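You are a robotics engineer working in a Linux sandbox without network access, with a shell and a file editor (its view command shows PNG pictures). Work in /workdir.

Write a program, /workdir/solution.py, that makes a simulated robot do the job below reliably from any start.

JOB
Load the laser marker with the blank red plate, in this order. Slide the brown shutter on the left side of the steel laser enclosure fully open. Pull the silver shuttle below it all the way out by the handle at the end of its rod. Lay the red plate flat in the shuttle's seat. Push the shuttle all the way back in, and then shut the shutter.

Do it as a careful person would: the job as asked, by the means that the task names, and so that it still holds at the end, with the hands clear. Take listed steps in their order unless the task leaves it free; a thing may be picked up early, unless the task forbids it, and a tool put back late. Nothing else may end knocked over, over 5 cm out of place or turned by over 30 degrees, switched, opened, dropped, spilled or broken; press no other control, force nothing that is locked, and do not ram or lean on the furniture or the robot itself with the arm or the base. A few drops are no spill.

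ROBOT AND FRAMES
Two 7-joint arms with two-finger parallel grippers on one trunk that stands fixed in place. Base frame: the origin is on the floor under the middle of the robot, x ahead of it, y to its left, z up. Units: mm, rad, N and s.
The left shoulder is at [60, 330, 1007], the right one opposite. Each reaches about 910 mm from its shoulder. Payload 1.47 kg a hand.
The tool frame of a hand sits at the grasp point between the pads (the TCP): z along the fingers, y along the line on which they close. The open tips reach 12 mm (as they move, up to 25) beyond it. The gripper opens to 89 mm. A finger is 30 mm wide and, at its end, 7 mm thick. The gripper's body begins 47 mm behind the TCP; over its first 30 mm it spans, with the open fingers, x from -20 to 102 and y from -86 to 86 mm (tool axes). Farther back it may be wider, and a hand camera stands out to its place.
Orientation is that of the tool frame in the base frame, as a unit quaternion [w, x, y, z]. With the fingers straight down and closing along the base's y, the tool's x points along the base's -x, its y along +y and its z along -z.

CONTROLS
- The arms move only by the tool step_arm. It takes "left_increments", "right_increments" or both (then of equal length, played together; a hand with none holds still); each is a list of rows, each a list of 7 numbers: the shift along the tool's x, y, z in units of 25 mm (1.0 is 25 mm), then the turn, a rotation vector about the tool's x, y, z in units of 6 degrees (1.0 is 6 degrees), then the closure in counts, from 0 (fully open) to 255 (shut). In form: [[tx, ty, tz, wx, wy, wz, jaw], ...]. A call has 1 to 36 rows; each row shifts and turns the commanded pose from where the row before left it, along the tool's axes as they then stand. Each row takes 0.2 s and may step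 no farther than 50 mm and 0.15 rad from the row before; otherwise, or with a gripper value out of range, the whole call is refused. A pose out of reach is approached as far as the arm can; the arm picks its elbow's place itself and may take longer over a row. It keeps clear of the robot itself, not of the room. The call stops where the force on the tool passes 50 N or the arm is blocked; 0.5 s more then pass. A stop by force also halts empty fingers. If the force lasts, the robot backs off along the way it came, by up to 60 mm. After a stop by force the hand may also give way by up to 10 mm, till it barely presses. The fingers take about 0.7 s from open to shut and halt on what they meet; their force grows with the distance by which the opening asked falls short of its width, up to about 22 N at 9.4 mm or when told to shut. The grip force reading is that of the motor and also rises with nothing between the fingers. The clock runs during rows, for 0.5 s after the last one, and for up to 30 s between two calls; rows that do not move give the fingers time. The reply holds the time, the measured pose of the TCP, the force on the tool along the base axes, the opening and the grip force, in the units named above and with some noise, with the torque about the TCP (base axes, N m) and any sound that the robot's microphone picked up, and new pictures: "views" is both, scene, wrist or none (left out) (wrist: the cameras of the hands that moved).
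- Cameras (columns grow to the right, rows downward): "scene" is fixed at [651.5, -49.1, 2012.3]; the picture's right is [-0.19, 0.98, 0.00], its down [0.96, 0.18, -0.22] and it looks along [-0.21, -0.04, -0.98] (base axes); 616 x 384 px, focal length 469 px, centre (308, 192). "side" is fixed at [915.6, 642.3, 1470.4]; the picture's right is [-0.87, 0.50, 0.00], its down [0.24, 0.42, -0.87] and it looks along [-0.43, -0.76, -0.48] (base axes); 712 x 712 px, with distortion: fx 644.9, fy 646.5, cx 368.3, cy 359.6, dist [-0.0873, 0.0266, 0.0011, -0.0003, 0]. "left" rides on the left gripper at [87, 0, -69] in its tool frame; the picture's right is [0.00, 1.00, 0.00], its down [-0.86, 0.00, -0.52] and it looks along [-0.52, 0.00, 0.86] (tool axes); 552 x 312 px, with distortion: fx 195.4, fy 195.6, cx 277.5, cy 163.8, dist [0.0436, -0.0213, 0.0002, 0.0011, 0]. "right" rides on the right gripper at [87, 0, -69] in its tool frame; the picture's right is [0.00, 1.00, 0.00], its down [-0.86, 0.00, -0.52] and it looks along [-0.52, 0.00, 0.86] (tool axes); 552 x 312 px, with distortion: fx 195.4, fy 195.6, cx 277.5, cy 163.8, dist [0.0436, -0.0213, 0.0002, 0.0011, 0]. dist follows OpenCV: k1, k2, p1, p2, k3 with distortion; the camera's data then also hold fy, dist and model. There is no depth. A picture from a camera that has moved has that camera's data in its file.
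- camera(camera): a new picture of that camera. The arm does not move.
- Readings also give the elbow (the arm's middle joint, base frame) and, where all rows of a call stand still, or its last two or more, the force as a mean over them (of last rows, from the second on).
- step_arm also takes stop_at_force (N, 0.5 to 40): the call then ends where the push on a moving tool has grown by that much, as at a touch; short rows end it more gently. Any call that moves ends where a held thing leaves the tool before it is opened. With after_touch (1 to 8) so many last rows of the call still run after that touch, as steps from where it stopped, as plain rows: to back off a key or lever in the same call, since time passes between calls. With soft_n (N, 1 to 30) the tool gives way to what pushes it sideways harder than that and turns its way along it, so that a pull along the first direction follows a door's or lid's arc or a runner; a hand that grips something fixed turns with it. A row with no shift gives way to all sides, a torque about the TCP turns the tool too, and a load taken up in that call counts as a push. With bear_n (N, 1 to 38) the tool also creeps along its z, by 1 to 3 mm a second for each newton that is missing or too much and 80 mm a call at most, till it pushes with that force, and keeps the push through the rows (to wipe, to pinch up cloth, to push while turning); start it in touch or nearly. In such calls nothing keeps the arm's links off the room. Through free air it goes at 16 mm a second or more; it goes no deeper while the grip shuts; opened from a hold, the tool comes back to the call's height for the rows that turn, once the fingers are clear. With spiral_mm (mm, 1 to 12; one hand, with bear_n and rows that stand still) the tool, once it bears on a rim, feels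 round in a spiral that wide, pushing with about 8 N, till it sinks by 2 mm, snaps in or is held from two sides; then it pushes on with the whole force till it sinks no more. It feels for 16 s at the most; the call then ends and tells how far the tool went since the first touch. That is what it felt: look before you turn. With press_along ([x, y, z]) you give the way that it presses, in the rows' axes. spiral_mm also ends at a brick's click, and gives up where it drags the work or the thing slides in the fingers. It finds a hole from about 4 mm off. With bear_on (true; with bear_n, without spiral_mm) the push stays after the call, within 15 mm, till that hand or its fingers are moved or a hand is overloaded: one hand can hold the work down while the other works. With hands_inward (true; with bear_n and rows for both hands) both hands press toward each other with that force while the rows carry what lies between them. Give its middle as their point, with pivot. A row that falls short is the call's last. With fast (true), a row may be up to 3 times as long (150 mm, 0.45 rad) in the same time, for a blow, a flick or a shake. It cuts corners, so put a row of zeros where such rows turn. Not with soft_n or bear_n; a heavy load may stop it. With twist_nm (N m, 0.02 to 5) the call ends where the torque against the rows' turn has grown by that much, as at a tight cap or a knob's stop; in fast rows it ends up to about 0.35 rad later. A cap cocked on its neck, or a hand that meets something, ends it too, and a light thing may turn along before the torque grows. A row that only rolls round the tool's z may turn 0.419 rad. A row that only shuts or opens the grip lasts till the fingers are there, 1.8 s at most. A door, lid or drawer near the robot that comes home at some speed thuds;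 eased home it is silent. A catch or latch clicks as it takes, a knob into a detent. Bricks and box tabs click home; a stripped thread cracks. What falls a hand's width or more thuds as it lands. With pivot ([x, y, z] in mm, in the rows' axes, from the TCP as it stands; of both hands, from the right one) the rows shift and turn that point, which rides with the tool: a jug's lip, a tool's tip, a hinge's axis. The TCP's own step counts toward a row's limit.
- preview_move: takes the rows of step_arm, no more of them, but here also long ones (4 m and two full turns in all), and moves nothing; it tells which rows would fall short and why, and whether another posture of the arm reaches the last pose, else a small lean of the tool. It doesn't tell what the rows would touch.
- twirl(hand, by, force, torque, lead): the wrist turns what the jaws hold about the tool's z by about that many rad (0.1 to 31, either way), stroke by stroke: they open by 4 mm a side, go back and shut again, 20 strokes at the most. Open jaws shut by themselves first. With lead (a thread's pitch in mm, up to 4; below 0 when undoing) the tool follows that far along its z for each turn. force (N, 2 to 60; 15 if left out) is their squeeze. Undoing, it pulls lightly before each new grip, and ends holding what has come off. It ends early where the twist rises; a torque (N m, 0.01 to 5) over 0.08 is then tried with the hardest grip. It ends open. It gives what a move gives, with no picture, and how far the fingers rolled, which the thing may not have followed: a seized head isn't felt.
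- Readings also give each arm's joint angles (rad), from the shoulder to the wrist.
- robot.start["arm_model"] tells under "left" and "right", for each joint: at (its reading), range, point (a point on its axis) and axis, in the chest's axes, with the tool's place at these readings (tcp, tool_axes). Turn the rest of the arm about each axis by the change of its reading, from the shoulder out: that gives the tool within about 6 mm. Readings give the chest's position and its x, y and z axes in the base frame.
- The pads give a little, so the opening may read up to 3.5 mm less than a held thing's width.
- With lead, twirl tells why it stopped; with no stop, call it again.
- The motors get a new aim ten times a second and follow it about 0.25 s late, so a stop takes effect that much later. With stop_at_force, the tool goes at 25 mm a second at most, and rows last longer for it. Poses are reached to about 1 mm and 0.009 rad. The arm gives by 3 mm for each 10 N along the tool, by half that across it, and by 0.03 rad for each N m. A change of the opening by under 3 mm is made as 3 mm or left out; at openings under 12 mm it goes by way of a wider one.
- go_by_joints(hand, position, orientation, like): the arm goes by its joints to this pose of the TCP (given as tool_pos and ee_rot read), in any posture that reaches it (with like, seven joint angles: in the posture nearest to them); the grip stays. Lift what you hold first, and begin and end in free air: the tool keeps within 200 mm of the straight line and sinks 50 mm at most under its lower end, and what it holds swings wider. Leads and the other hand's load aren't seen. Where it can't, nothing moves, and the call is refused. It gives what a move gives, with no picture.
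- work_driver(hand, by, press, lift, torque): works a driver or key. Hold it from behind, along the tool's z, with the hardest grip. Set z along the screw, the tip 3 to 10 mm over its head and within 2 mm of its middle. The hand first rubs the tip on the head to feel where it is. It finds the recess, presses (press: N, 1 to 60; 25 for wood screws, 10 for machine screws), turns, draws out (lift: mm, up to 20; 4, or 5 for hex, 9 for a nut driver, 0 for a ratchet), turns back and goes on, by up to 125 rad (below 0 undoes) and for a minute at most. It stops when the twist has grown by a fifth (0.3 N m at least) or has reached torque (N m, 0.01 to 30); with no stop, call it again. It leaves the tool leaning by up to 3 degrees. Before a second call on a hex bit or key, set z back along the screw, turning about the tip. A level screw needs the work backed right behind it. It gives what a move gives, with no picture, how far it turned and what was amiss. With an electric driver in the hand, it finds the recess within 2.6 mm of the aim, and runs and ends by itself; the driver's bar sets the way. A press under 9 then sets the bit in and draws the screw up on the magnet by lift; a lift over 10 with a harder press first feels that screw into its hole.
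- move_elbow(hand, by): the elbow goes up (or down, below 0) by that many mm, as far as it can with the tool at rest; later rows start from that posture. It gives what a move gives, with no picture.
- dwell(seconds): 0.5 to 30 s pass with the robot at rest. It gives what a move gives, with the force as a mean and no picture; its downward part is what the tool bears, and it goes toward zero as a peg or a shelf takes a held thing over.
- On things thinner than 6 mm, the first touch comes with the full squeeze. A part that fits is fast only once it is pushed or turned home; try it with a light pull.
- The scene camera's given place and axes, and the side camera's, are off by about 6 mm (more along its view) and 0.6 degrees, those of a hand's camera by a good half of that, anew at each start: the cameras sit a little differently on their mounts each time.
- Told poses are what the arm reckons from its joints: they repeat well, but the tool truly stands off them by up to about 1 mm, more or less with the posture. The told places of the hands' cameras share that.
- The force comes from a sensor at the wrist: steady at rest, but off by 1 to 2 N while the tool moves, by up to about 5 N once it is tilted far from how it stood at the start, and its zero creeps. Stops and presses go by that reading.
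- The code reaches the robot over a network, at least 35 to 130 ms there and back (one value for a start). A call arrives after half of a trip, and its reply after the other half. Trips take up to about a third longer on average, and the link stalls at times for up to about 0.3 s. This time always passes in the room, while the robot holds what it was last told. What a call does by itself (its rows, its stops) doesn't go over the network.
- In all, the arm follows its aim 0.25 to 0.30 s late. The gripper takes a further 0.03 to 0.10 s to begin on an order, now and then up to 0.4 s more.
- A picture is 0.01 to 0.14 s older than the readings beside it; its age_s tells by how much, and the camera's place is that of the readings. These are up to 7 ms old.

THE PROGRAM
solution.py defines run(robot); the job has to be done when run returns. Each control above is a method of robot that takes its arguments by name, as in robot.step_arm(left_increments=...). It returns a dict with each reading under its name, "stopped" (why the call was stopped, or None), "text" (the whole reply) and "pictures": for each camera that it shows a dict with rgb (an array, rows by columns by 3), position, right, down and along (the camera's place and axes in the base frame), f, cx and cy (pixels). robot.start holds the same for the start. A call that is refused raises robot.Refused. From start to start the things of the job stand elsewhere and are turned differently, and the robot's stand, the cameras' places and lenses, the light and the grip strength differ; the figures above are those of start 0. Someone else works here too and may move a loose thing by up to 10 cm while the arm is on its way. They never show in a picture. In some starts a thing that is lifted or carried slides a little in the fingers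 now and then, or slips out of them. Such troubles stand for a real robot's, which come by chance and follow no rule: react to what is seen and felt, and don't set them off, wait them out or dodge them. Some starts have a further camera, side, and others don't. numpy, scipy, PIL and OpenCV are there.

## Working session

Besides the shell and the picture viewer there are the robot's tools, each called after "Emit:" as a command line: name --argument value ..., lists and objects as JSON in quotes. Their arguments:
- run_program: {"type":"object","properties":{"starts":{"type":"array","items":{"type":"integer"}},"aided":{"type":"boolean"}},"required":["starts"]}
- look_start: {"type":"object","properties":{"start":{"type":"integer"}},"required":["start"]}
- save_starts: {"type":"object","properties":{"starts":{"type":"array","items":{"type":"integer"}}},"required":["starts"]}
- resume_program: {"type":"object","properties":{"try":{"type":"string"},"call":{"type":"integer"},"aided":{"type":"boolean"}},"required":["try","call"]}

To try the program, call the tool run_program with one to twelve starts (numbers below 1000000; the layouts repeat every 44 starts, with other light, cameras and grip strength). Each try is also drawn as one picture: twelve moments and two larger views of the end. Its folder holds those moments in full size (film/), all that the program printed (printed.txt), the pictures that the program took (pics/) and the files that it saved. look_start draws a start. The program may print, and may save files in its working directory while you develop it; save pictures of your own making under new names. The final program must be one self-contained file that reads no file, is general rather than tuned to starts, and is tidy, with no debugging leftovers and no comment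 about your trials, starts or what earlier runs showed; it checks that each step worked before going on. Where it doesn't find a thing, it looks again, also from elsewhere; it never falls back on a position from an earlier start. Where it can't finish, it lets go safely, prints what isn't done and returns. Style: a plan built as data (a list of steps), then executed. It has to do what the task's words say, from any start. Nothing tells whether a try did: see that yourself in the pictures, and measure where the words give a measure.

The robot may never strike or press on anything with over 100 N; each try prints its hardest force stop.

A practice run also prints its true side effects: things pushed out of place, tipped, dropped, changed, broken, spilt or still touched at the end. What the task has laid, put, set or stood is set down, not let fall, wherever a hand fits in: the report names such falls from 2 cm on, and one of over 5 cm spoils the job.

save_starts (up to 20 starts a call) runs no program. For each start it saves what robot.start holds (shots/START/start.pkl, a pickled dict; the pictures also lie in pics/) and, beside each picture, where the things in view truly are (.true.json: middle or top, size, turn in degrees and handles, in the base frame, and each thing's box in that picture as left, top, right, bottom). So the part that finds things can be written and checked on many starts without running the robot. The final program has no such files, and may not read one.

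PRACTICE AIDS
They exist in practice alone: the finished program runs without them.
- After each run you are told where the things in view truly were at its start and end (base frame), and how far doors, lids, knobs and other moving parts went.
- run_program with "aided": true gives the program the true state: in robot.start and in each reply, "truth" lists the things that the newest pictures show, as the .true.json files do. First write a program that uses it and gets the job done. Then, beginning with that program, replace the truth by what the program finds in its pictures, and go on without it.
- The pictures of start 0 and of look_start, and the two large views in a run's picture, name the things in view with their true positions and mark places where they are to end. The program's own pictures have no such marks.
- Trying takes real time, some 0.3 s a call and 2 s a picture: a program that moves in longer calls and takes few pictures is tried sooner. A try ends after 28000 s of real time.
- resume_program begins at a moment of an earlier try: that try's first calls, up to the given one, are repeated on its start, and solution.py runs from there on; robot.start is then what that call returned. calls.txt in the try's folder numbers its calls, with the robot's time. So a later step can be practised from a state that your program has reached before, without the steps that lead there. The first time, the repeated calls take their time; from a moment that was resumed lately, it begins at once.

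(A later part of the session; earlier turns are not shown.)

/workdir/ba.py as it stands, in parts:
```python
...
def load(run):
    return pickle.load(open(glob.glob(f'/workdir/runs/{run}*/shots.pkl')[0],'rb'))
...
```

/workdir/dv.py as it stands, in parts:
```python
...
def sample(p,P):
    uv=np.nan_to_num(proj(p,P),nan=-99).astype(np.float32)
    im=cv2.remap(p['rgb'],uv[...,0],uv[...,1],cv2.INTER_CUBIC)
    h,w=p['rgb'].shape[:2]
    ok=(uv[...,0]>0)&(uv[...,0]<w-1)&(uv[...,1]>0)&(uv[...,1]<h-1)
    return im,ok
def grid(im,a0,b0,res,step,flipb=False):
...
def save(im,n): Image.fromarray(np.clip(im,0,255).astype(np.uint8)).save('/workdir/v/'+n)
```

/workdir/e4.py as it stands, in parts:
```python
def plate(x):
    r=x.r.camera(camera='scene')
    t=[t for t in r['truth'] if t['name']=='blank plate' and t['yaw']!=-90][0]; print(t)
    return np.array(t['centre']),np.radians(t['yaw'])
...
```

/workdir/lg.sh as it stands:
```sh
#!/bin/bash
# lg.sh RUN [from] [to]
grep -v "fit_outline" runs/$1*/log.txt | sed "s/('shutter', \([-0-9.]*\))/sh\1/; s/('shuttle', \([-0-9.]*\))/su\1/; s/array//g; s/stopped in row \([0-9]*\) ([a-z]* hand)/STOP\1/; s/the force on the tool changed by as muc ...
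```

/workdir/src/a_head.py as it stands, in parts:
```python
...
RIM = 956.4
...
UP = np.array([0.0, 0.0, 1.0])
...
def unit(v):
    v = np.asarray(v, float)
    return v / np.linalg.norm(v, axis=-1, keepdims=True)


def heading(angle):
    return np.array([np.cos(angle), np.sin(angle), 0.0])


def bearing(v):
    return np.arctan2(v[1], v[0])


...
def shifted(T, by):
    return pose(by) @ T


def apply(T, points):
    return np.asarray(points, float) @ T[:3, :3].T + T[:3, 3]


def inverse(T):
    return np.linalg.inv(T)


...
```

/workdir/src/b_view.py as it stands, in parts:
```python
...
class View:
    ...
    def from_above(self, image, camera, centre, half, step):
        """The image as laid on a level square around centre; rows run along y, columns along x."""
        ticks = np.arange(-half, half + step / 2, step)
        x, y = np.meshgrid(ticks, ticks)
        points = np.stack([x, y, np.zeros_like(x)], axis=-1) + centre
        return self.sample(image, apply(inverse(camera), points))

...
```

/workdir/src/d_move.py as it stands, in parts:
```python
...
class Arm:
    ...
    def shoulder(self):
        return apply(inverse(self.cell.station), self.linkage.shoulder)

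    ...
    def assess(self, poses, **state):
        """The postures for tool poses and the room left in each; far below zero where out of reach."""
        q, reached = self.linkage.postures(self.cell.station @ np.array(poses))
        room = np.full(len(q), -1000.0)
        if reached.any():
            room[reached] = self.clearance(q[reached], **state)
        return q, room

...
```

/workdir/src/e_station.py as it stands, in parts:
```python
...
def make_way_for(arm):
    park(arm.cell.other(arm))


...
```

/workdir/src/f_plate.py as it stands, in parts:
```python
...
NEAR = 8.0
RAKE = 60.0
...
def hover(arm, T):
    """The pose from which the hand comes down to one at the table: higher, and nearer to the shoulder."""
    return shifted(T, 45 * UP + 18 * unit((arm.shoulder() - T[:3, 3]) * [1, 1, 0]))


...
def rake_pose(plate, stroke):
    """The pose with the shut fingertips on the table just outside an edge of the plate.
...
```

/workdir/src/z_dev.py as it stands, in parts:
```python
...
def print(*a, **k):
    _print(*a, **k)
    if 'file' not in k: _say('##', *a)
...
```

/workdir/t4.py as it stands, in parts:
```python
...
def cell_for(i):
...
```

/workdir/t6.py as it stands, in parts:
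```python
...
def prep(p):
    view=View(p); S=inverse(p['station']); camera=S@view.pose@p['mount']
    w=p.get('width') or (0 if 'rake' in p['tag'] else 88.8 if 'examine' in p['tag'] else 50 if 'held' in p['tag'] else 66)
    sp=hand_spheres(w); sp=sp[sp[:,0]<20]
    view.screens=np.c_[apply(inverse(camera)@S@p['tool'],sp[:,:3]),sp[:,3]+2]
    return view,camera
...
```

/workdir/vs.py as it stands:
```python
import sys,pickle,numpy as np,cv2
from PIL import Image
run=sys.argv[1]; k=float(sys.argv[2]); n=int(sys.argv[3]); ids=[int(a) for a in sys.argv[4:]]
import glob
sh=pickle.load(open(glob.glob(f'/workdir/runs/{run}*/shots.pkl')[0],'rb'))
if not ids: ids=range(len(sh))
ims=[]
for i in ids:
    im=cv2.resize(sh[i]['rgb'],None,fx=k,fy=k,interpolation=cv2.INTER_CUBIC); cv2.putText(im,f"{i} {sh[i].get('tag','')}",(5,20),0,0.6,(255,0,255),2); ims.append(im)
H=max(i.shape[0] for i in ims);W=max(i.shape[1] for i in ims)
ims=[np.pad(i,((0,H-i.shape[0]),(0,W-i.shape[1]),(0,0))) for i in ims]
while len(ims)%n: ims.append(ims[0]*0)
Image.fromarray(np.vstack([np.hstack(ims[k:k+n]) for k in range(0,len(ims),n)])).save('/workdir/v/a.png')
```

View /workdir/v/a.png

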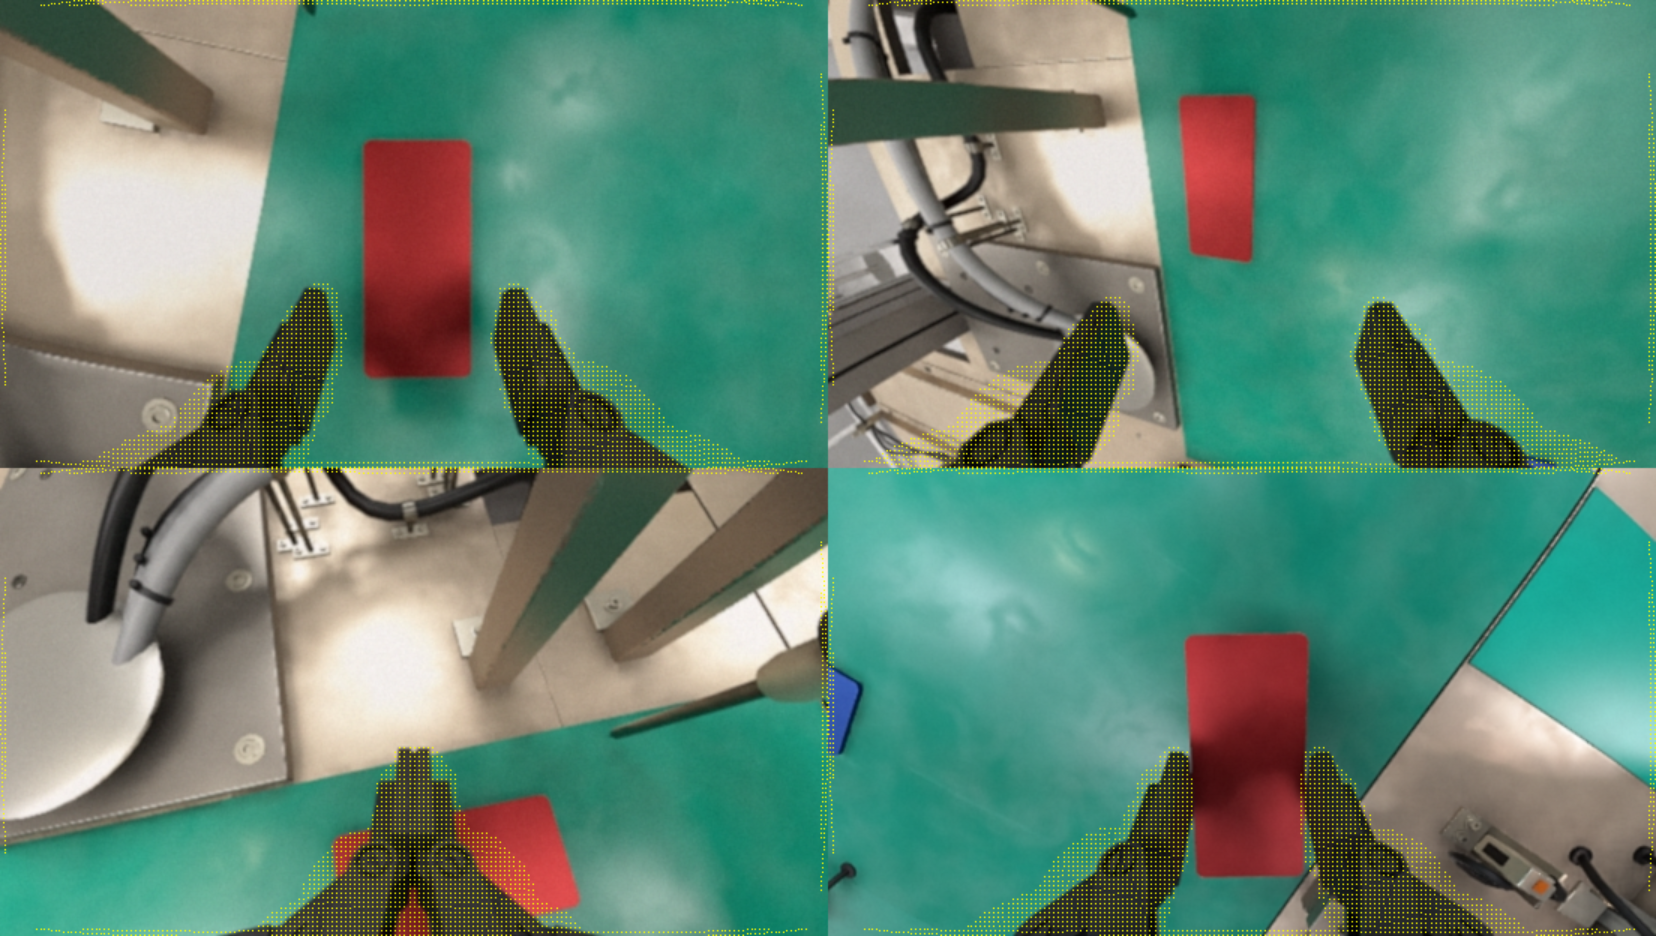

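```bash
cd /workdir && W=200 ./lg.sh 010_start5 12 | grep -v "poses_from\|grip<" ; python3 vs.py 010_start5 1 3 $(python3 -c "
import pickle
sh=pickle.load(open('runs/010_start5/shots.pkl','rb'));print(*[i for i,p in enumerate(sh) if 'is_at' in p['tag'] or 'view_seat' in p['tag']])") && cp v/a.png v/b.png && python3 vs.py 010_start1 1 3 $(python3 -c "
import pickle
sh=pickle.load(open('runs/010_start1/shots.pkl','rb'));print(*[i for i,p in enumerate(sh) if 'is_at' in p['tag'] or 'view_seat' in p['tag']])") && python3 -c "
from PIL import Image
a=Image.open('/workdir/v/b.png');b=Image.open('/workdir/v/a.png');c=Image.new('RGB',(a.width,a.height+b.height));c.paste(a,(0,0));c.paste(b,(0,a.height));c.save('/workdir/v/a.png')"
```

```text
## have the red plate within reach
 pic 4 scene find_plate<bring_plate_near [sh-0.0, su0.0, ([81.3, 180.7, 901.0], -149.0, 0), ([-47.0, 430.6, 901.0], -90.0, 0)]
 handover_spot (([-100., 210., 903.]), ([ 0., 0., 30.])) cpu 0.3
 pick right (1, 20, -18) (([ 80.2, 175. , 903. ]), ([ 0. , 0. , 31.6])) blue (([-53., 425., 903.]), ([ 0., 0., 90.]))
32.9 r travel<come_down_on<pick_plate 11 [ 53.4 162.3 970.8] q [ 0.69 0.89 -0.74 0.99 0.73 1.13 -0.51] F [ 0.6 -0.9 -0.5] w 65.9 room 47 
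 pic 5 right see_plate<come_down_on<pick_plate [sh-0.0, su0.0, ([81.3, 180.7, 901.0], -149.0, 0), ([-47.0, 430.6, 901.0], -90.0, 0)]
 fit_plate (([ 81.2, 180.9, 903. ]), ([-0. , 0. , 30.8])) 
34.2 r travel<come_down_on<pick_plate 2 [ 54.1 169.4 972.1] q [ 0.69 0.91 -0.74 0.95 0.72 1.14 -0.47] F [ 0.6 -0.7 -0.3] w 65.9 room 49 
36.5 r move<come_down_on<pick_plate 4 [ 71.7 174.8 934.9] q [ 0.64 1.01 -0.7 0.86 0.73 1.11 -0.46] F [ 0.5 -0.3 -0.2] w 65.9 room 12 
 pic 6 right see_plate<come_down_on<pick_plate [sh-0.0, su0.0, ([81.3, 180.7, 901.0], -149.0, 0), ([-47.0, 430.6, 901.0], -90.0, 0)]
 fit_plate (([ 81.4, 179.6, 903. ]), ([-0. , 0. , 30.7])) 
37.5 r move<come_down_on<pick_plate 1 [ 71.2 173.5 935. ] q [ 0.64 1. -0.7 0.87 0.73 1.1 -0.46] F [ 0.3 -0.4 -0.5] w 65.9 room 12 
41.0 r feel<pick_plate<pick_plate 17 [ 71.3 173.2 923.8] q [ 0.64 1.01 -0.69 0.9 0.74 1.08 -0.47] F [ 0.7 -0.7 0.5] w 65.9 room 1 STOP15: 
41.8 r move<pick_plate<pick_plate 1 [ 71.2 173.2 925.8] q [ 0.64 1.01 -0.69 0.89 0.73 1.08 -0.47] F [ 0.7 -0.3 -0.4] w 65.9 room 2 
44.8 r move<pick_plate<pick_plate 3 [ 71.4 173.7 934.9] q [ 0.64 0.99 -0.69 0.89 0.73 1.09 -0.48] F [ 0.7 -0.5 -1.1] w 50.0 room 7 
47.0 r move<withdraw<pick_plate 6 [ 54.1 167.2 971.2] q [ 0.69 0.89 -0.71 0.99 0.7 1.11 -0.48] F [ 0.5 -0.4 -1. ] w 50.0 room 39 
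 pic 7 right see_held_plate<pick_plate<pick_plate [sh-0.0, su0.0, ([65.3, 174.7, 945.0], -148.0, 0), ([-47.0, 430.6, 901.0], -90.0, 0)]
 fit_plate (([ 3.1, 0.7, 27.3]), ([20.5, -0.8, -1.1])) 
 handover_spot (([-100., 210., 903.]), ([ 0., 0., 30.])) cpu 0.3
50.9 r travel<put_plate_aside<bring_plate_near 13 [-127.3 195.5 971.5] q [ 1.4 0.31 -0.98 1.92 0.4 0.71 -0.28] F [ 0.6 -0.4 -0.9] w 50.0 room 44 
 pic 8 right see_held_plate<put_plate_aside<bring_plate_near [sh-0.0, su0.0, ([-115.7, 201.5, 946.0], -150.0, 1), ([-47.0, 430.6, 901.0], -90.0, 0)]
 fit_plate (([ 3.5, 1.1, 27.1]), ([20.6, -0.8, -1.1])) 
53.3 r move<put_plate_aside<bring_plate_near 4 [-111.8 204.2 935.6] q [ 1.29 0.42 -0.88 1.89 0.52 0.66 -0.35] F [ 0.4 -0.5 -0.8] w 50.0 room 9 
56.8 r feel<set_down<put_plate_aside 17 [-111.9 204.5 927.3] q [ 1.28 0.43 -0.87 1.89 0.52 0.65 -0.35] F [ 0.7 -0.6 0. ] w 50.0 room -0 STOP15: 
59.2 r move<set_down<put_plate_aside 3 [-112.1 204.2 935.2] q [ 1.29 0.42 -0.88 1.88 0.5 0.67 -0.34] F [ 0.9 -0.4 -0.8] w 65.9 room 12 
60.6 r move<put_plate_aside<bring_plate_near 4 [-127.6 195.8 972.2] q [ 1.39 0.3 -0.96 1.92 0.37 0.71 -0.26] F [ 0.6 -0.3 -1.1] w 65.9 room 49 
 pic 9 right see_plate<put_plate_aside<bring_plate_near [sh-0.0, su0.0, ([-100.7, 210.5, 901.0], -150.0, 0), ([-47.0, 430.6, 901.0], -90.0, 0)]
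 fit_plate (([-100.7, 209.9, 903. ]), ([ 0. , 0. , 30.1])) 
## slide the shutter fully open
66.2 r travel<take_handle<slide_shutter 18 [ -52.3 -29.6 1035.6] q [ 1.63 1.35 -1.65 2.2 -0.67 0.15 0.45] F [-0.8 1.6 -3.4] w 46.0 room 12 
69.0 r move<take_handle<slide_shutter 5 [ -13.6 -60.9 1025.6] q [ 1.46 1.41 -1.64 2.1 -0.66 0.05 0.49] F [-0.6 1.3 -3.2] w 46.0 room 7 
75.6 r feel<slide_to_stop<slide_shutter 11 [ -13.7 -61. 1127.2] q [ 1.48 1.17 -1.74 2.04 -0.71 0.12 0.28] F [ -1.5 0.9 -10.3] w 22.0 room -4 STOP11: 
78.6 r move<slide_shutter 5 [ -52.5 -29.3 1136.5] q [ 1.67 1.14 -1.79 2.13 -0.71 0.2 0.24] F [-0.9 0.9 -3.2] w 46.7 room 16 
 pic 10 right shutter_is_at [sh99.4, su0.0, ([-100.7, 210.5, 901.0], -150.0, 0)]
## pull the shuttle all the way out
83.9 r travel<take_handle<slide_shuttle 18 [ -0.2 47.3 1011.5] q [ 0.62 0.69 -0.62 1.08 0.24 1.34 -1.46] F [-0.2 -0.1 0.1] w 46.7 room 22 
86.6 r move<take_handle<slide_shuttle 5 [ 0. 2.1 984. ] q [ 0.61 0.66 -0.66 1.24 0.27 1.24 -1.55] F [-0.6 -0. -0.4] w 46.7 room 8 
95.0 r feel<slide_to_stop<slide_shuttle 16 [ 0.4 152. 984.2] q [ 0.61 0.92 -0.54 0.71 0.28 1.5 -1.29] F [ 4.61 -8.69 0.8 ] w 23.6 room 53 ['heard: click']
98.7 r move<slide_shuttle 5 [ 0.1 116.3 1010.4] q [ 0.62 0.81 -0.56 0.85 0.25 1.45 -1.35] F [-0.4 0.2 -0.2] w 46.0 room 15 
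101.3 r travel<view_seat<shuttle_is_at 4 [ 0.3 27.4 1013.9] q [ 0.37 0.83 -0.47 0.75 0.34 1.62 -1.52] F [0.1 0. 0.1] w 65.9 room 31 
102.8 r move<view_seat<shuttle_is_at 2 [ -0.5 12.2 1000.4] q [ 0.39 0.77 -0.48 0.89 0.33 1.54 -1.55] F [-0. 0.2 0. ] w 65.9 room 18 
 pic 11 right view_seat<shuttle_is_at [sh99.4, su150.0, ([-100.7, 210.5, 901.0], -150.0, 0), ([-47.0, 430.6, 901.0], -90.0, 0)]
## lay the red plate flat in the seat
 pick right (1, 0, 22) (([-100.7, 209.9, 903. ]), ([ 0. , 0. , 30.1])) blue (([-53., 425., 903.]), ([ 0., 0., 90.]))
105.9 r travel<come_down_on<pick_plate 7 [ -74.4 106.2 1024.1] q [ 0.73 0.56 -0.63 1.21 0.34 1.48 -0.82] F [0.2 0. 0.1] w 65.9 room 49 
107.7 r travel<come_down_on<pick_plate 6 [-97.4 213.2 968.9] q [ 0.91 0.65 -0.63 1.24 0.37 1.36 -0.22] F [-0.2 -0.7 0.4] w 65.9 room 44 
 pic 12 right see_plate<come_down_on<pick_plate [sh99.4, su150.0, ([-100.7, 210.5, 901.0], -150.0, 0), ([-47.0, 430.6, 901.0], -90.0, 0)]
 fit_plate (([-100.5, 209.8, 903. ]), ([ 0. , 0. , 29.9])) 
110.2 r move<come_down_on<pick_plate 4 [-81. 221. 930.5] q [ 0.89 0.76 -0.63 1.19 0.43 1.33 -0.24] F [ 0.1 -0.1 0.2] w 65.9 room 11 
 pic 13 right see_plate<come_down_on<pick_plate [sh99.4, su150.0, ([-100.7, 210.5, 901.0], -150.0, 0), ([-47.0, 430.6, 901.0], -90.0, 0)]
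 fit_plate (([-100.8, 209.8, 903. ]), ([ 0. , 0. , 29.9])) 
111.1 r move<come_down_on<pick_plate 1 [-80.8 220.8 930.3] q [ 0.88 0.76 -0.63 1.19 0.43 1.33 -0.24] F [-0.1 0.1 0.1] w 65.9 room 10 
114.2 r feel<pick_plate<pick_plate 17 [-81.5 220.4 919.8] q [ 0.89 0.76 -0.63 1.21 0.43 1.3 -0.24] F [0.1 0.2 0.1] w 65.9 room -1 STOP12: 
115.0 r move<pick_plate<pick_plate 1 [-81.6 220.6 922.3] q [ 0.89 0.76 -0.63 1.21 0.43 1.31 -0.24] F [-0.1 0.1 -0.2] w 65.9 room 2 
117.6 r move<pick_plate<pick_plate 3 [-82. 220.8 930.4] q [ 0.89 0.75 -0.63 1.19 0.43 1.33 -0.24] F [ 0.2 -0.1 -0.4] w 50.0 room 7 
119.9 r move<withdraw<pick_plate 6 [-97.3 212.1 968.2] q [ 0.92 0.66 -0.65 1.23 0.39 1.37 -0.23] F [ 0.3 0. -0.6] w 50.0 room 45 
 pic 14 right see_held_plate<pick_plate<pick_plate [sh99.4, su150.0, ([-115.7, 201.5, 947.0], -150.0, 0), ([-47.0, 430.6, 901.0], -90.0, 0)]
 fit_plate (([-22.8, 1.2, 20.6]), ([0.1, 0.2, 0.2])) 
122.0 r travel<lay_plate<load_plate 7 [ -95.7 132.1 1003.9] q [ 0.87 0.52 -0.68 1.35 0.32 1.39 -0.33] F [ 0.2 0. -0.8] w 50.0 room 44 
124.8 r travel<lay_plate<load_plate 11 [ -1.6 22.3 1005.5] q [ 0.38 0.79 -0.47 0.83 0.33 1.58 -1.53] F [-0.2 0.1 -0.3] w 50.0 room 25 
 pic 15 right see_held_plate<lay_plate<load_plate [sh99.4, su150.0, ([-1.5, 0.6, 984.0], -90.0, 0), ([-47.0, 430.6, 901.0], -90.0, 0)]
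 fit_plate (([-24. , 0.9, 21.5]), ([ 0.1, -0.4, 0.4])) 
126.7 r move<lay_plate<load_plate 3 [ -1.3 4.3 989.2] q [ 0.4 0.74 -0.48 0.98 0.31 1.47 -1.57] F [ 0.1 -0.3 -0.6] w 50.0 room 7 
127.8 r move<lay_plate<load_plate 3 [ -1. -5.9 984.6] q [ 0.39 0.73 -0.48 1. 0.31 1.46 -1.59] F [ 0.3 -0.2 -0.6] w 50.0 room 3 
 pic 16 right see_held_plate<lay_plate<load_plate [sh99.4, su150.0, ([-0.4, -27.4, 963.0], -90.0, 1), ([-47.0, 430.6, 901.0], -90.0, 0)]
 fit_plate (([-22.3, 1.4, 20.3]), ([ 0.1, -0. , 0.3])) 
128.8 r move<lay_plate<load_plate 1 [ -1.3 -6.4 984.7] q [ 0.39 0.73 -0.48 1.01 0.31 1.46 -1.59] F [ 0. -0.1 -0.6] w 50.0 room 5 
 pic 17 right see_held_plate<lay_plate<load_plate [sh99.4, su150.0, ([-0.4, -28.4, 963.0], -90.0, 1), ([-47.0, 430.6, 901.0], -90.0, 0)]
 fit_plate (([-22.7, 1.3, 20.2]), ([0.2, 0.2, 0.2])) 
131.2 r feel<set_down<lay_plate 14 [ -1.8 -6.6 979.9] q [ 0.39 0.73 -0.48 1.03 0.31 1.44 -1.59] F [ 0.3 -0.3 0.1] w 50.0 room -1 STOP9: 
133.4 r move<set_down<lay_plate 2 [ -1.8 -6.2 987.5] q [ 0.39 0.73 -0.48 1. 0.31 1.46 -1.59] F [ 0.2 -0.1 -0.2] w 60.8 room 8 
135.9 r move<view_seat<load_plate 2 [ 0.1 12.2 1000.6] q [ 0.38 0.78 -0.46 0.88 0.32 1.54 -1.54] F [-0. 0.1 -0.2] w 65.9 room 18 
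 pic 18 right view_seat<load_plate [sh99.4, su150.0, ([-1.4, -28.4, 955.0], -90.0, 0), ([-47.0, 430.6, 901.0], -90.0, 0)]
 fit_plate (([ -0.3, -29.7, 956.9]), ([ 0.6, 0.4, 90.2])) 
## push the shuttle all the way in
138.7 r travel<take_handle<slide_shuttle 4 [ 0.6 107.5 1011.7] q [ 0.59 0.78 -0.49 0.89 0.19 1.43 -1.34] F [ 0. -0.2 -0.2] w 46.0 room 22 
141.4 r move<take_handle<slide_shuttle 5 [ -0.5 152. 983.8] q [ 0.61 0.86 -0.46 0.81 0.19 1.43 -1.26] F [-0.4 -0.3 -0.6] w 46.0 room 8 
149.8 r feel<slide_to_stop<slide_shuttle 16 [ 0.4 2. 984.2] q [ 0.52 0.64 -0.53 1.21 0.19 1.25 -1.52] F [ 8.49 9.51 -0.3 ] w 23.6 room -2 ['heard: click']
153.4 r move<slide_shuttle 5 [ -0.7 37.3 1009.3] q [ 0.55 0.65 -0.51 1.11 0.17 1.32 -1.44] F [-0.3 -0.2 -0.5] w 46.7 room 14 
 pic 19 right shuttle_is_at [sh99.4, su0.0, ([-1.3, -178.4, 955.0], -90.0, 0), ([-47.0, 430.6, 901.0], -90.0, 0)]
## shut the shutter
159.1 r travel<take_handle<slide_shutter 19 [ -53.6 -28.5 1134.9] q [ 1.73 0.75 -1.66 2.06 -1.31 0.54 0.6 ] F [-0.8 1.4 -3.1] w 46.7 room 17 
161.8 r move<take_handle<slide_shutter 5 [ -13.2 -61.5 1125.5] q [ 1.5 0.79 -1.56 1.95 -1.36 0.45 0.67] F [-1. 1.1 -3.3] w 46.7 room -3 
168.4 r feel<slide_to_stop<slide_shutter 11 [ -13.6 -62.6 1026.9] q [ 1.42 0.97 -1.43 2. -1.42 0.44 0.95] F [-1.1 -0.3 -3.5] w 22.0 room 7 STOP11: ['heard: thud']
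171.2 r move<slide_shutter 5 [ -52.1 -30.1 1036.7] q [ 1.61 0.9 -1.48 2.1 -1.37 0.52 0.87] F [-0.7 0.9 -3.3] w 46.7 room 12 
 pic 20 right shutter_is_at [sh-0.0, su0.0, ([-1.3, -178.4, 955.0], -90.0, 0)]
## take the hands clear
174.1 r travel<park<park_hands 10 [-279.5 -74.5 1194.1] q [ 2.43 0.71 -2.1 2.14 -0.73 1.41 -0.12] F [-1.8 1.4 -2.3] w 46.7 room 60 
178.4 r travel<park<park_hands 19 [-476. -295.9 1297.6] q [ 1.77 0.39 -2.86 1.38 0.13 2.14 -1.74] F [ 0. -0.2 -0.1] w 46.7 room 193 
## The laser marker is loaded.
```

View /workdir/v/a.png

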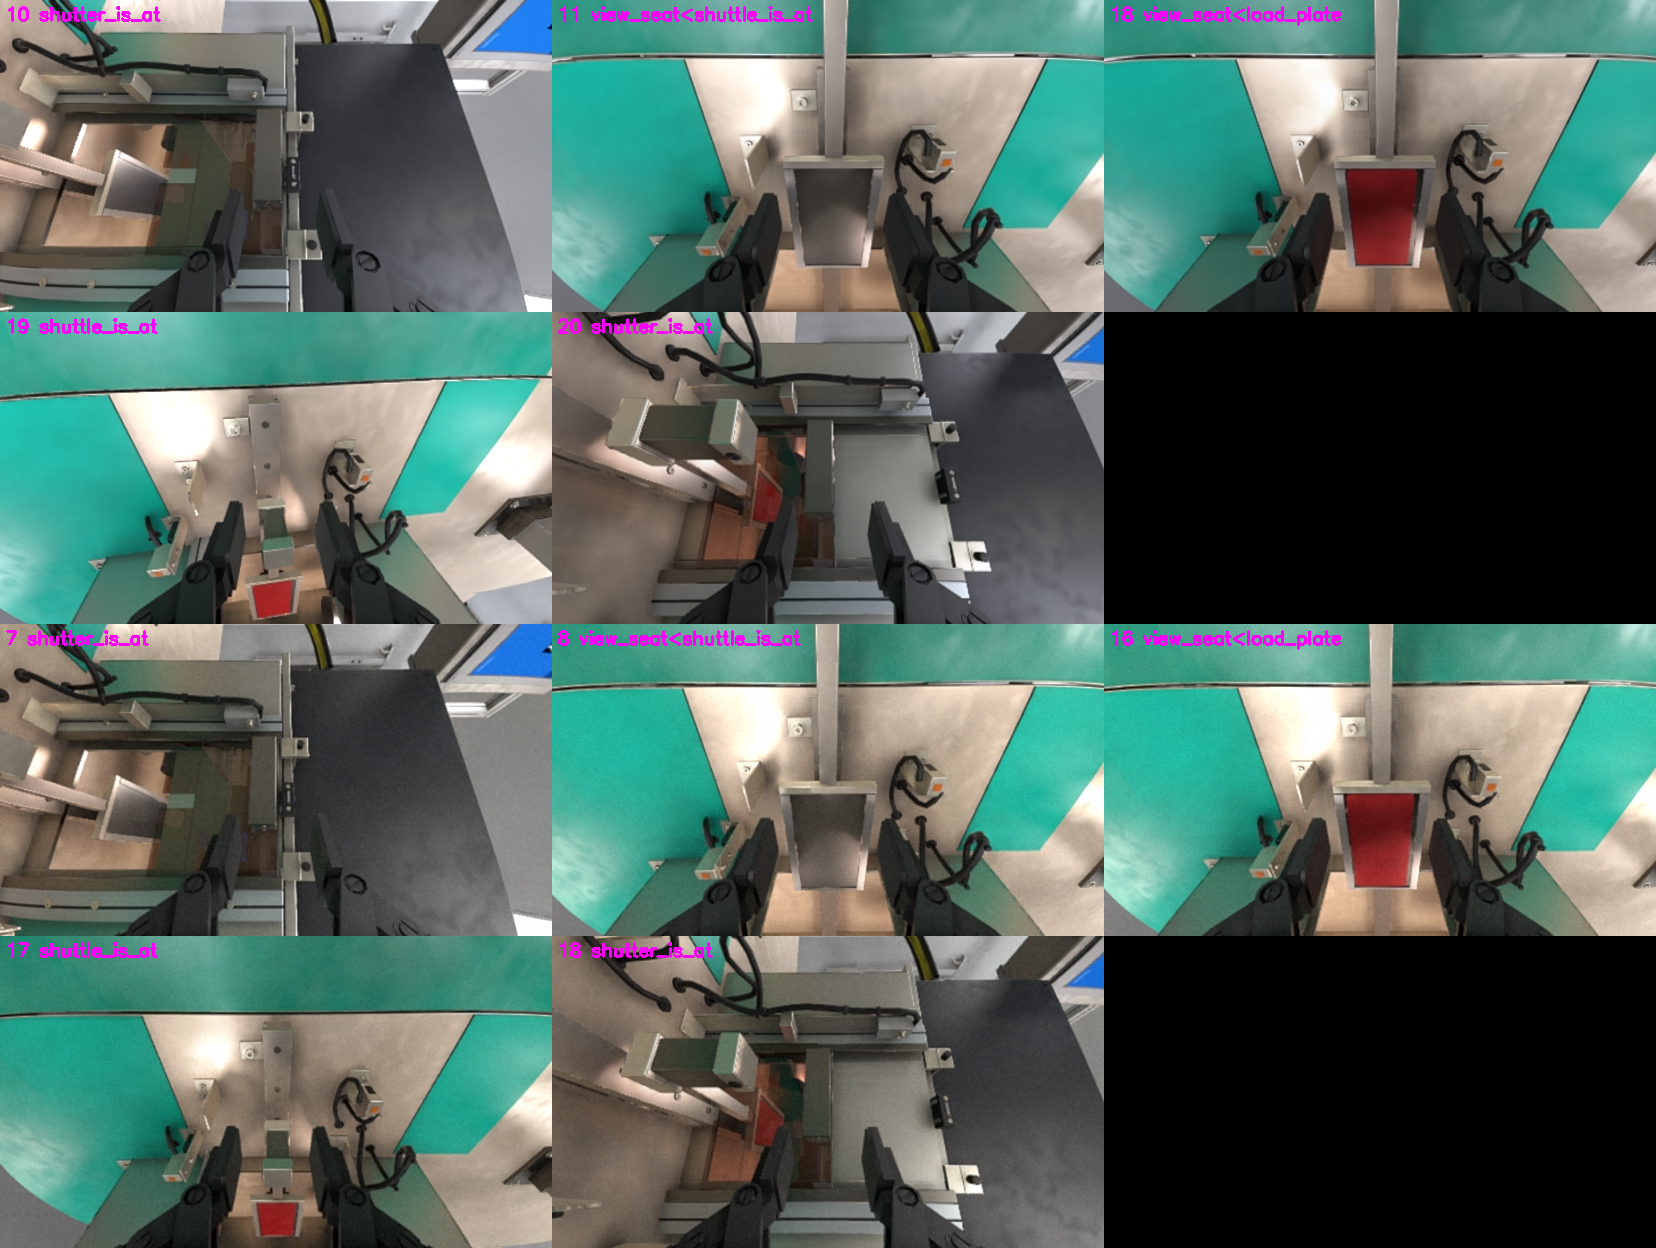

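```bash
cd /workdir && cat > t7.py <<'E'
from t6 import *
from PIL import Image
import dv
ims=[]
for run,ids in (('010_start5',(11,18)),('010_start1',(8,16))):
    sh=pickle.load(open(f'runs/{run}/shots.pkl','rb'))
    for i in ids:
        view,camera=prep(sh[i]); view.rgb=sh[i]['rgb'].astype(np.float32)
        im=np.stack([view.from_above(view.rgb[...,c],camera,np.array([0,-29,RIM]),75,0.2) for c in range(3)],-1)[:,125:-125]
        im=np.ascontiguousarray((255*(np.nan_to_num(im)/255)**0.7).astype(np.uint8))
        for x in (-28,28):
            for y in (-57,-20,20,57): cv2.drawMarker(im,(int((x+50)/0.2),int((y+75)/0.2)),(0,255,255),cv2.MARKER_CROSS,15,1)
        ims.append(im)
Image.fromarray(np.hstack(ims)).save('v/a.png')
E
python3 t7.py
```

```text
(no output)
```

View /workdir/v/a.png

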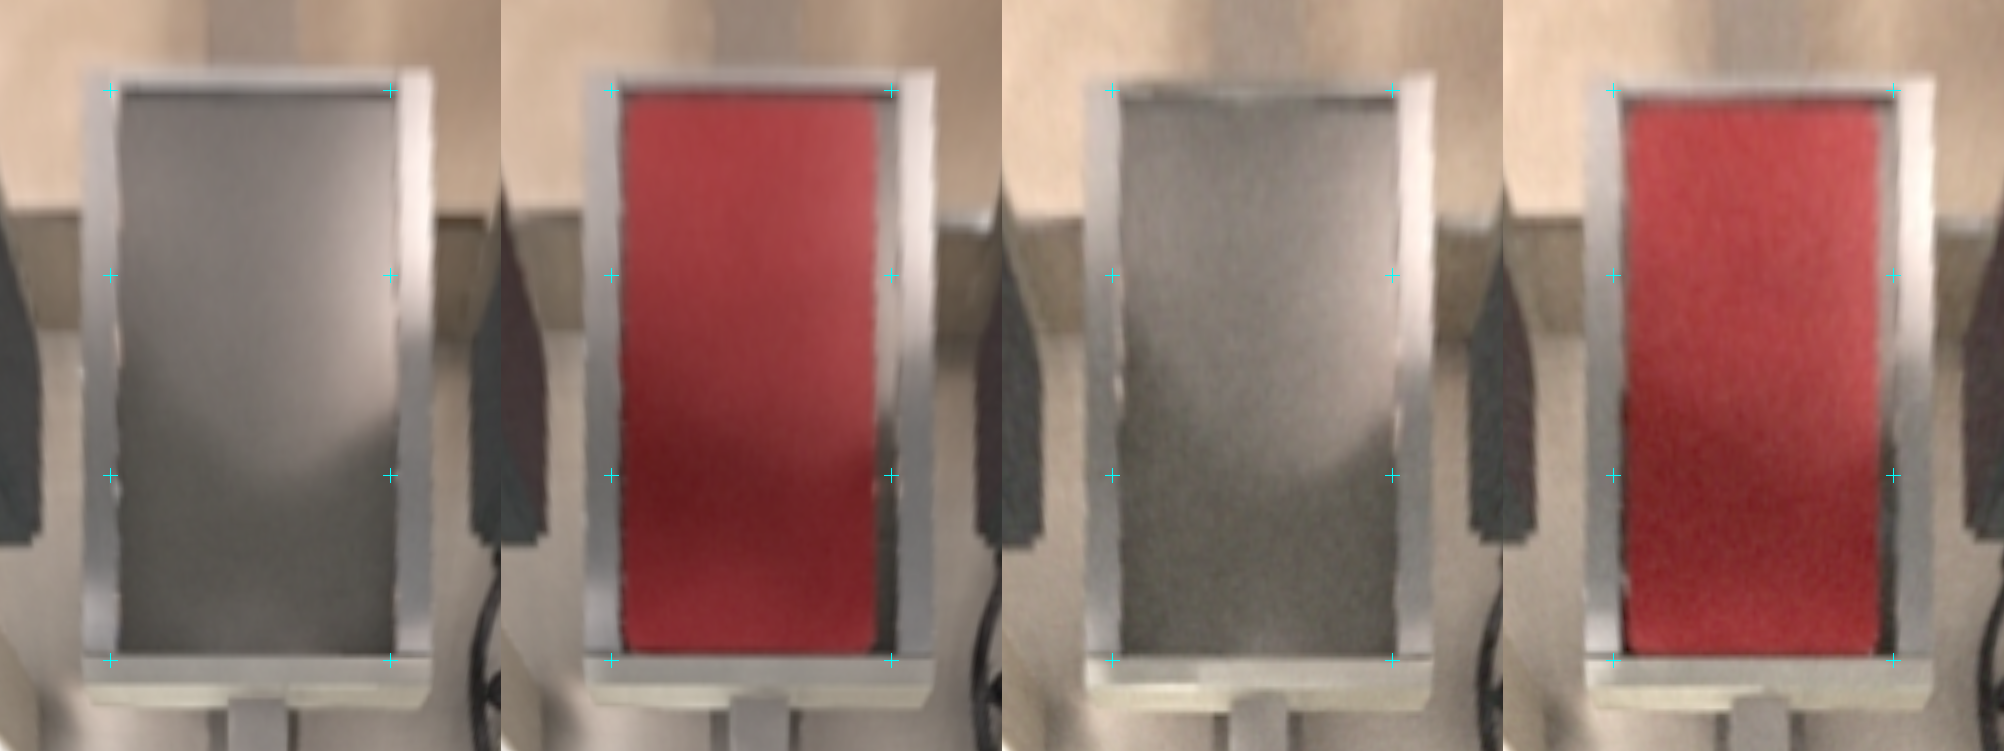

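```bash
cd /workdir && cat > t8.py <<'E'
from t6 import *
from PIL import Image
import dv
np.set_printoptions(precision=2)
ims=[]
for f in sorted(glob.glob('runs/01*/shots.pkl')):
    sh=pickle.load(open(f,'rb'))
    for i,p in enumerate(sh):
        if 'shutter_is_at' not in p['tag']: continue
        p['width']=46; view,camera=prep(p)
        X,Z=np.meshgrid(np.arange(-130,200,0.8),np.arange(1170,920,-0.8)); P=np.stack([X,X*0-96,Z],-1)
        im=np.stack([view.sample(view.rgb[...,c],apply(inverse(camera),P)) for c in range(3)],-1)
        ims.append(dv.grid((255*(np.nan_to_num(im)/255)**0.7).astype(np.uint8),-130,1170,0.8,50,True))
Image.fromarray(np.vstack([np.hstack(ims[:4:2]),np.hstack(ims[1:4:2])])).resize((1650,1252)).save('v/a.png')
E
python3 t8.py
```

```text
(no output)
```

View /workdir/v/a.png

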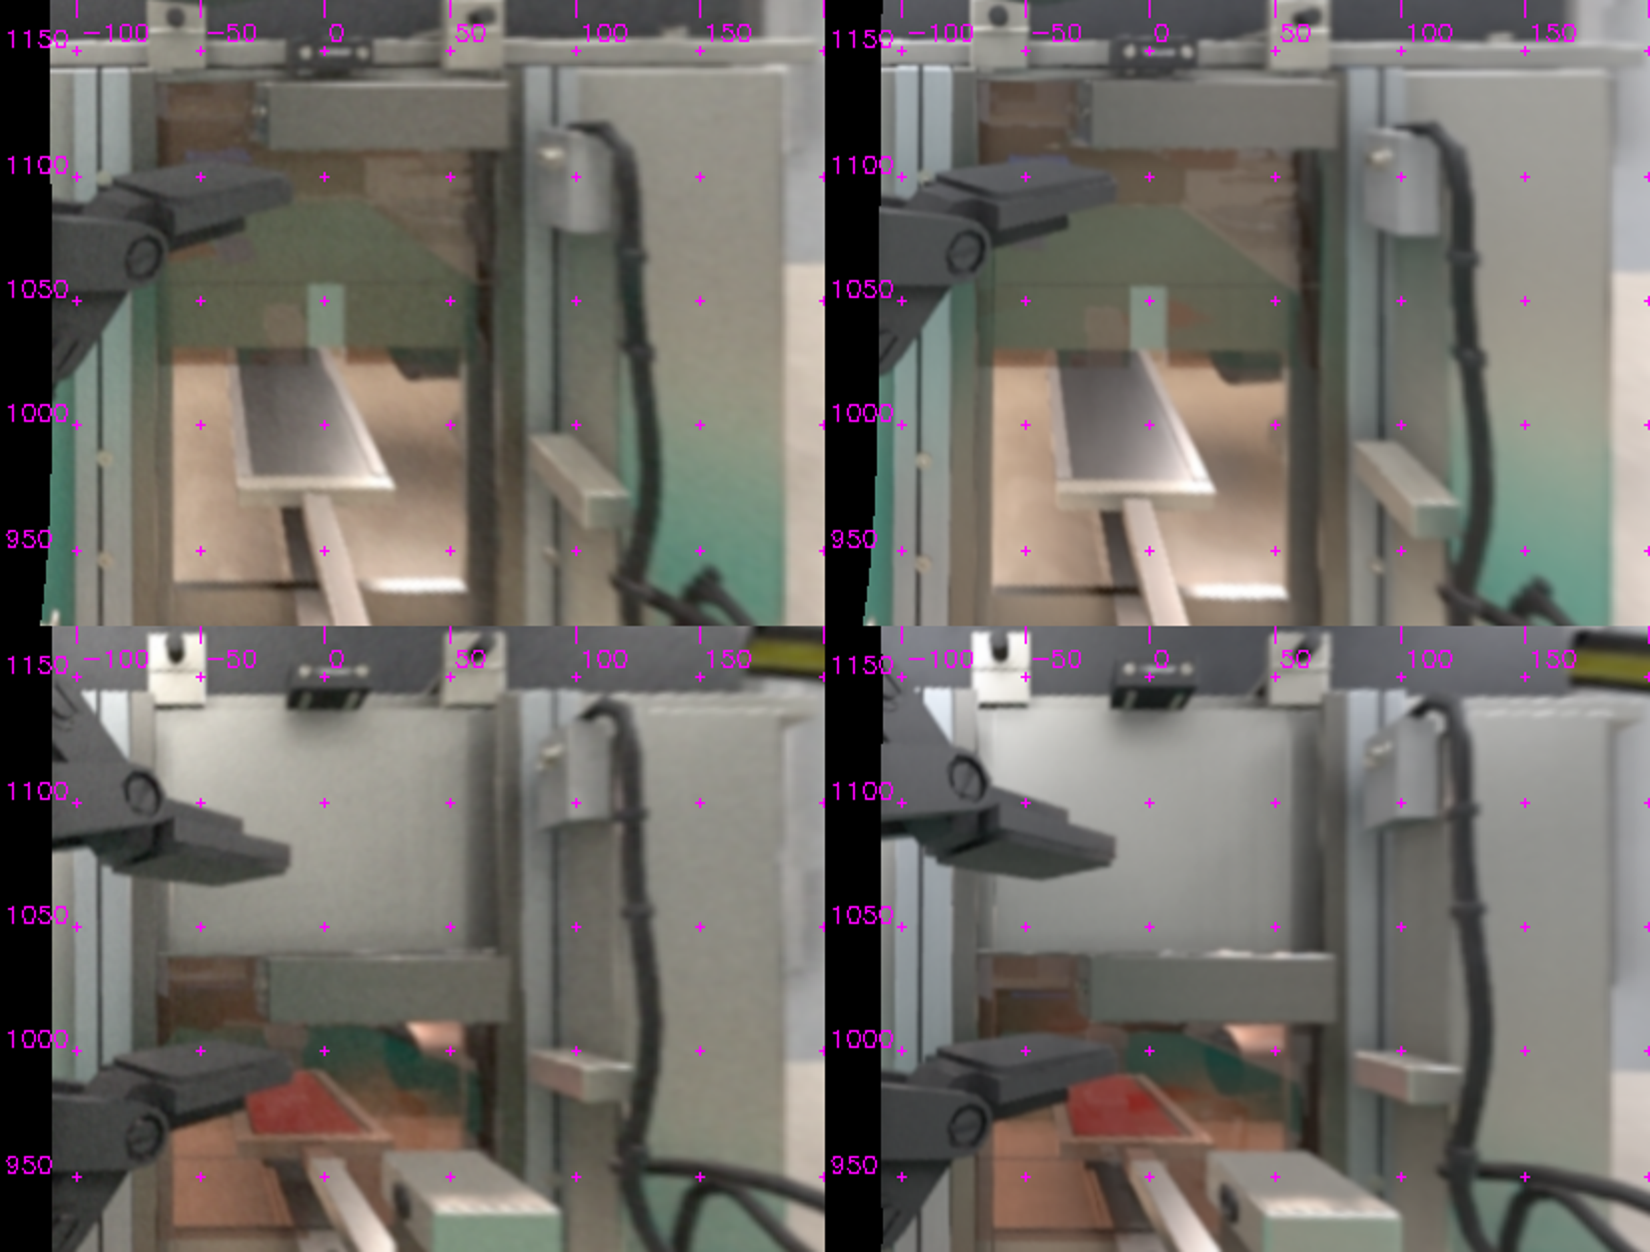

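```bash
cd /workdir && cat > t9.py <<'E'
from t4 import *
for i in (6,16):
  c=cell_for(i); print(i,c.plate[:3,3],np.degrees(bearing(c.plate[:,0])))
  for arm in c.arms:
    make_way_for(arm)
    outward = unit((c.plate[:3, 3] - arm.shoulder()) * [1, 1, 0])
    for quarter in range(4):
        normal = heading(bearing(c.plate[:3, 0]) + quarter * np.pi / 2)
        if normal @ outward < 0.2: continue
        for lean in (30,40,47,54,60):
          out=[]
          for offset in ((-38, 0, 38) if quarter % 2 else (0,)):
            for mix in (0,1):
              T=rake_pose(c.plate,(quarter,offset,np.radians(lean),bearing(normal+mix*outward)))
              q,room=arm.assess([shifted(T,UP*NEAR),hover(arm,T),shifted(T,UP*NEAR-RAKE*normal),hover(arm,shifted(T,-RAKE*normal))],opening=0)
              out.append('%s q4 %.2f q6 %.2f'%(np.maximum(room,-99).round().astype(int),q[0,3],q[0,5]) if room[0]>-999 else '-')
          print(arm.name,quarter,lean,*out,sep=' | ')
E
python3 t9.py
```

```text
6 [181. 314. 903.] -92.0
left | 0 | 30 | - | -
left | 0 | 40 | - | -
left | 0 | 47 | - | -
left | 0 | 54 | - | -
left | 0 | 60 | - | -
left | 1 | 30 | - | - | - | - | - | -
left | 1 | 40 | - | - | - | - | - | -
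left | 1 | 47 | - | - | - | - | - | -
left | 1 | 54 | - | - | - | - | [ 9 46  9 46] q4 0.66 q6 0.36 | [ 9 46  9 46] q4 0.73 q6 0.28
left | 1 | 60 | - | - | [ 9 46  9 46] q4 0.65 q6 0.27 | [ 9 46  8 36] q4 0.74 q6 0.14 | [ 9 46  9 45] q4 0.84 q6 0.15 | [ 9 46  8 36] q4 0.89 q6 0.06
right | 1 | 30 | - | - | - | - | - | -
right | 1 | 40 | - | - | - | - | - | -
right | 1 | 47 | - | - | - | - | - | -
right | 1 | 54 | - | - | - | - | - | -
right | 1 | 60 | - | - | - | - | - | -
right | 2 | 30 | - | -
right | 2 | 40 | - | -
right | 2 | 47 | - | -
right | 2 | 54 | - | -
right | 2 | 60 | - | -
16 [195. 224. 903.] -97.0
left | 0 | 30 | - | -
left | 0 | 40 | - | -
left | 0 | 47 | - | -
left | 0 | 54 | - | [ 9 46  9 40] q4 0.65 q6 0.68
left | 0 | 60 | - | [ 9 46  9 46] q4 0.81 q6 0.57
left | 1 | 30 | - | - | - | - | - | -
left | 1 | 40 | - | - | - | - | - | -
left | 1 | 47 | - | - | - | [-1 -2  9 46] q4 0.63 q6 0.50 | [-1 -7  9 46] q4 0.75 q6 0.46 | [-1 -7  9 46] q4 0.80 q6 0.42
left | 1 | 54 | [ 9 20  9 46] q4 0.68 q6 0.39 | [ 9 19  9 46] q4 0.76 q6 0.29 | [ 6 16  9 46] q4 0.86 q6 0.28 | [ 6 15  9 46] q4 0.91 q6 0.21 | [ 6 11  9 46] q4 0.97 q6 0.21 | [ 6 11  9 46] q4 1.01 q6 0.15
left | 1 | 60 | [  9  35 -99 -99] q4 0.84 q6 0.19 | [ 9 34  9 46] q4 0.91 q6 0.08 | [  9  26   9 -99] q4 0.98 q6 0.09 | [ 9 26  9 44] q4 1.02 q6 0.01 | [ 9 26  9 43] q4 1.08 q6 0.02 | [ 9 25  9 38] q4 1.10 q6 -0.04
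right | 1 | 30 | - | - | - | - | - | -
right | 1 | 40 | - | - | - | - | - | -
right | 1 | 47 | - | - | - | - | - | -
right | 1 | 54 | - | [ 9 20  9 46] q4 0.83 q6 0.29 | - | - | - | -
right | 1 | 60 | [ 9 35  9 46] q4 0.69 q6 0.49 | [  9  35   9 -99] q4 0.95 q6 0.10 | - | [ 9 25  9 46] q4 0.65 q6 0.27 | - | -
right | 2 | 30 | - | -
right | 2 | 40 | - | -
right | 2 | 47 | - | -
right | 2 | 54 | - | -
right | 2 | 60 | - | -
```

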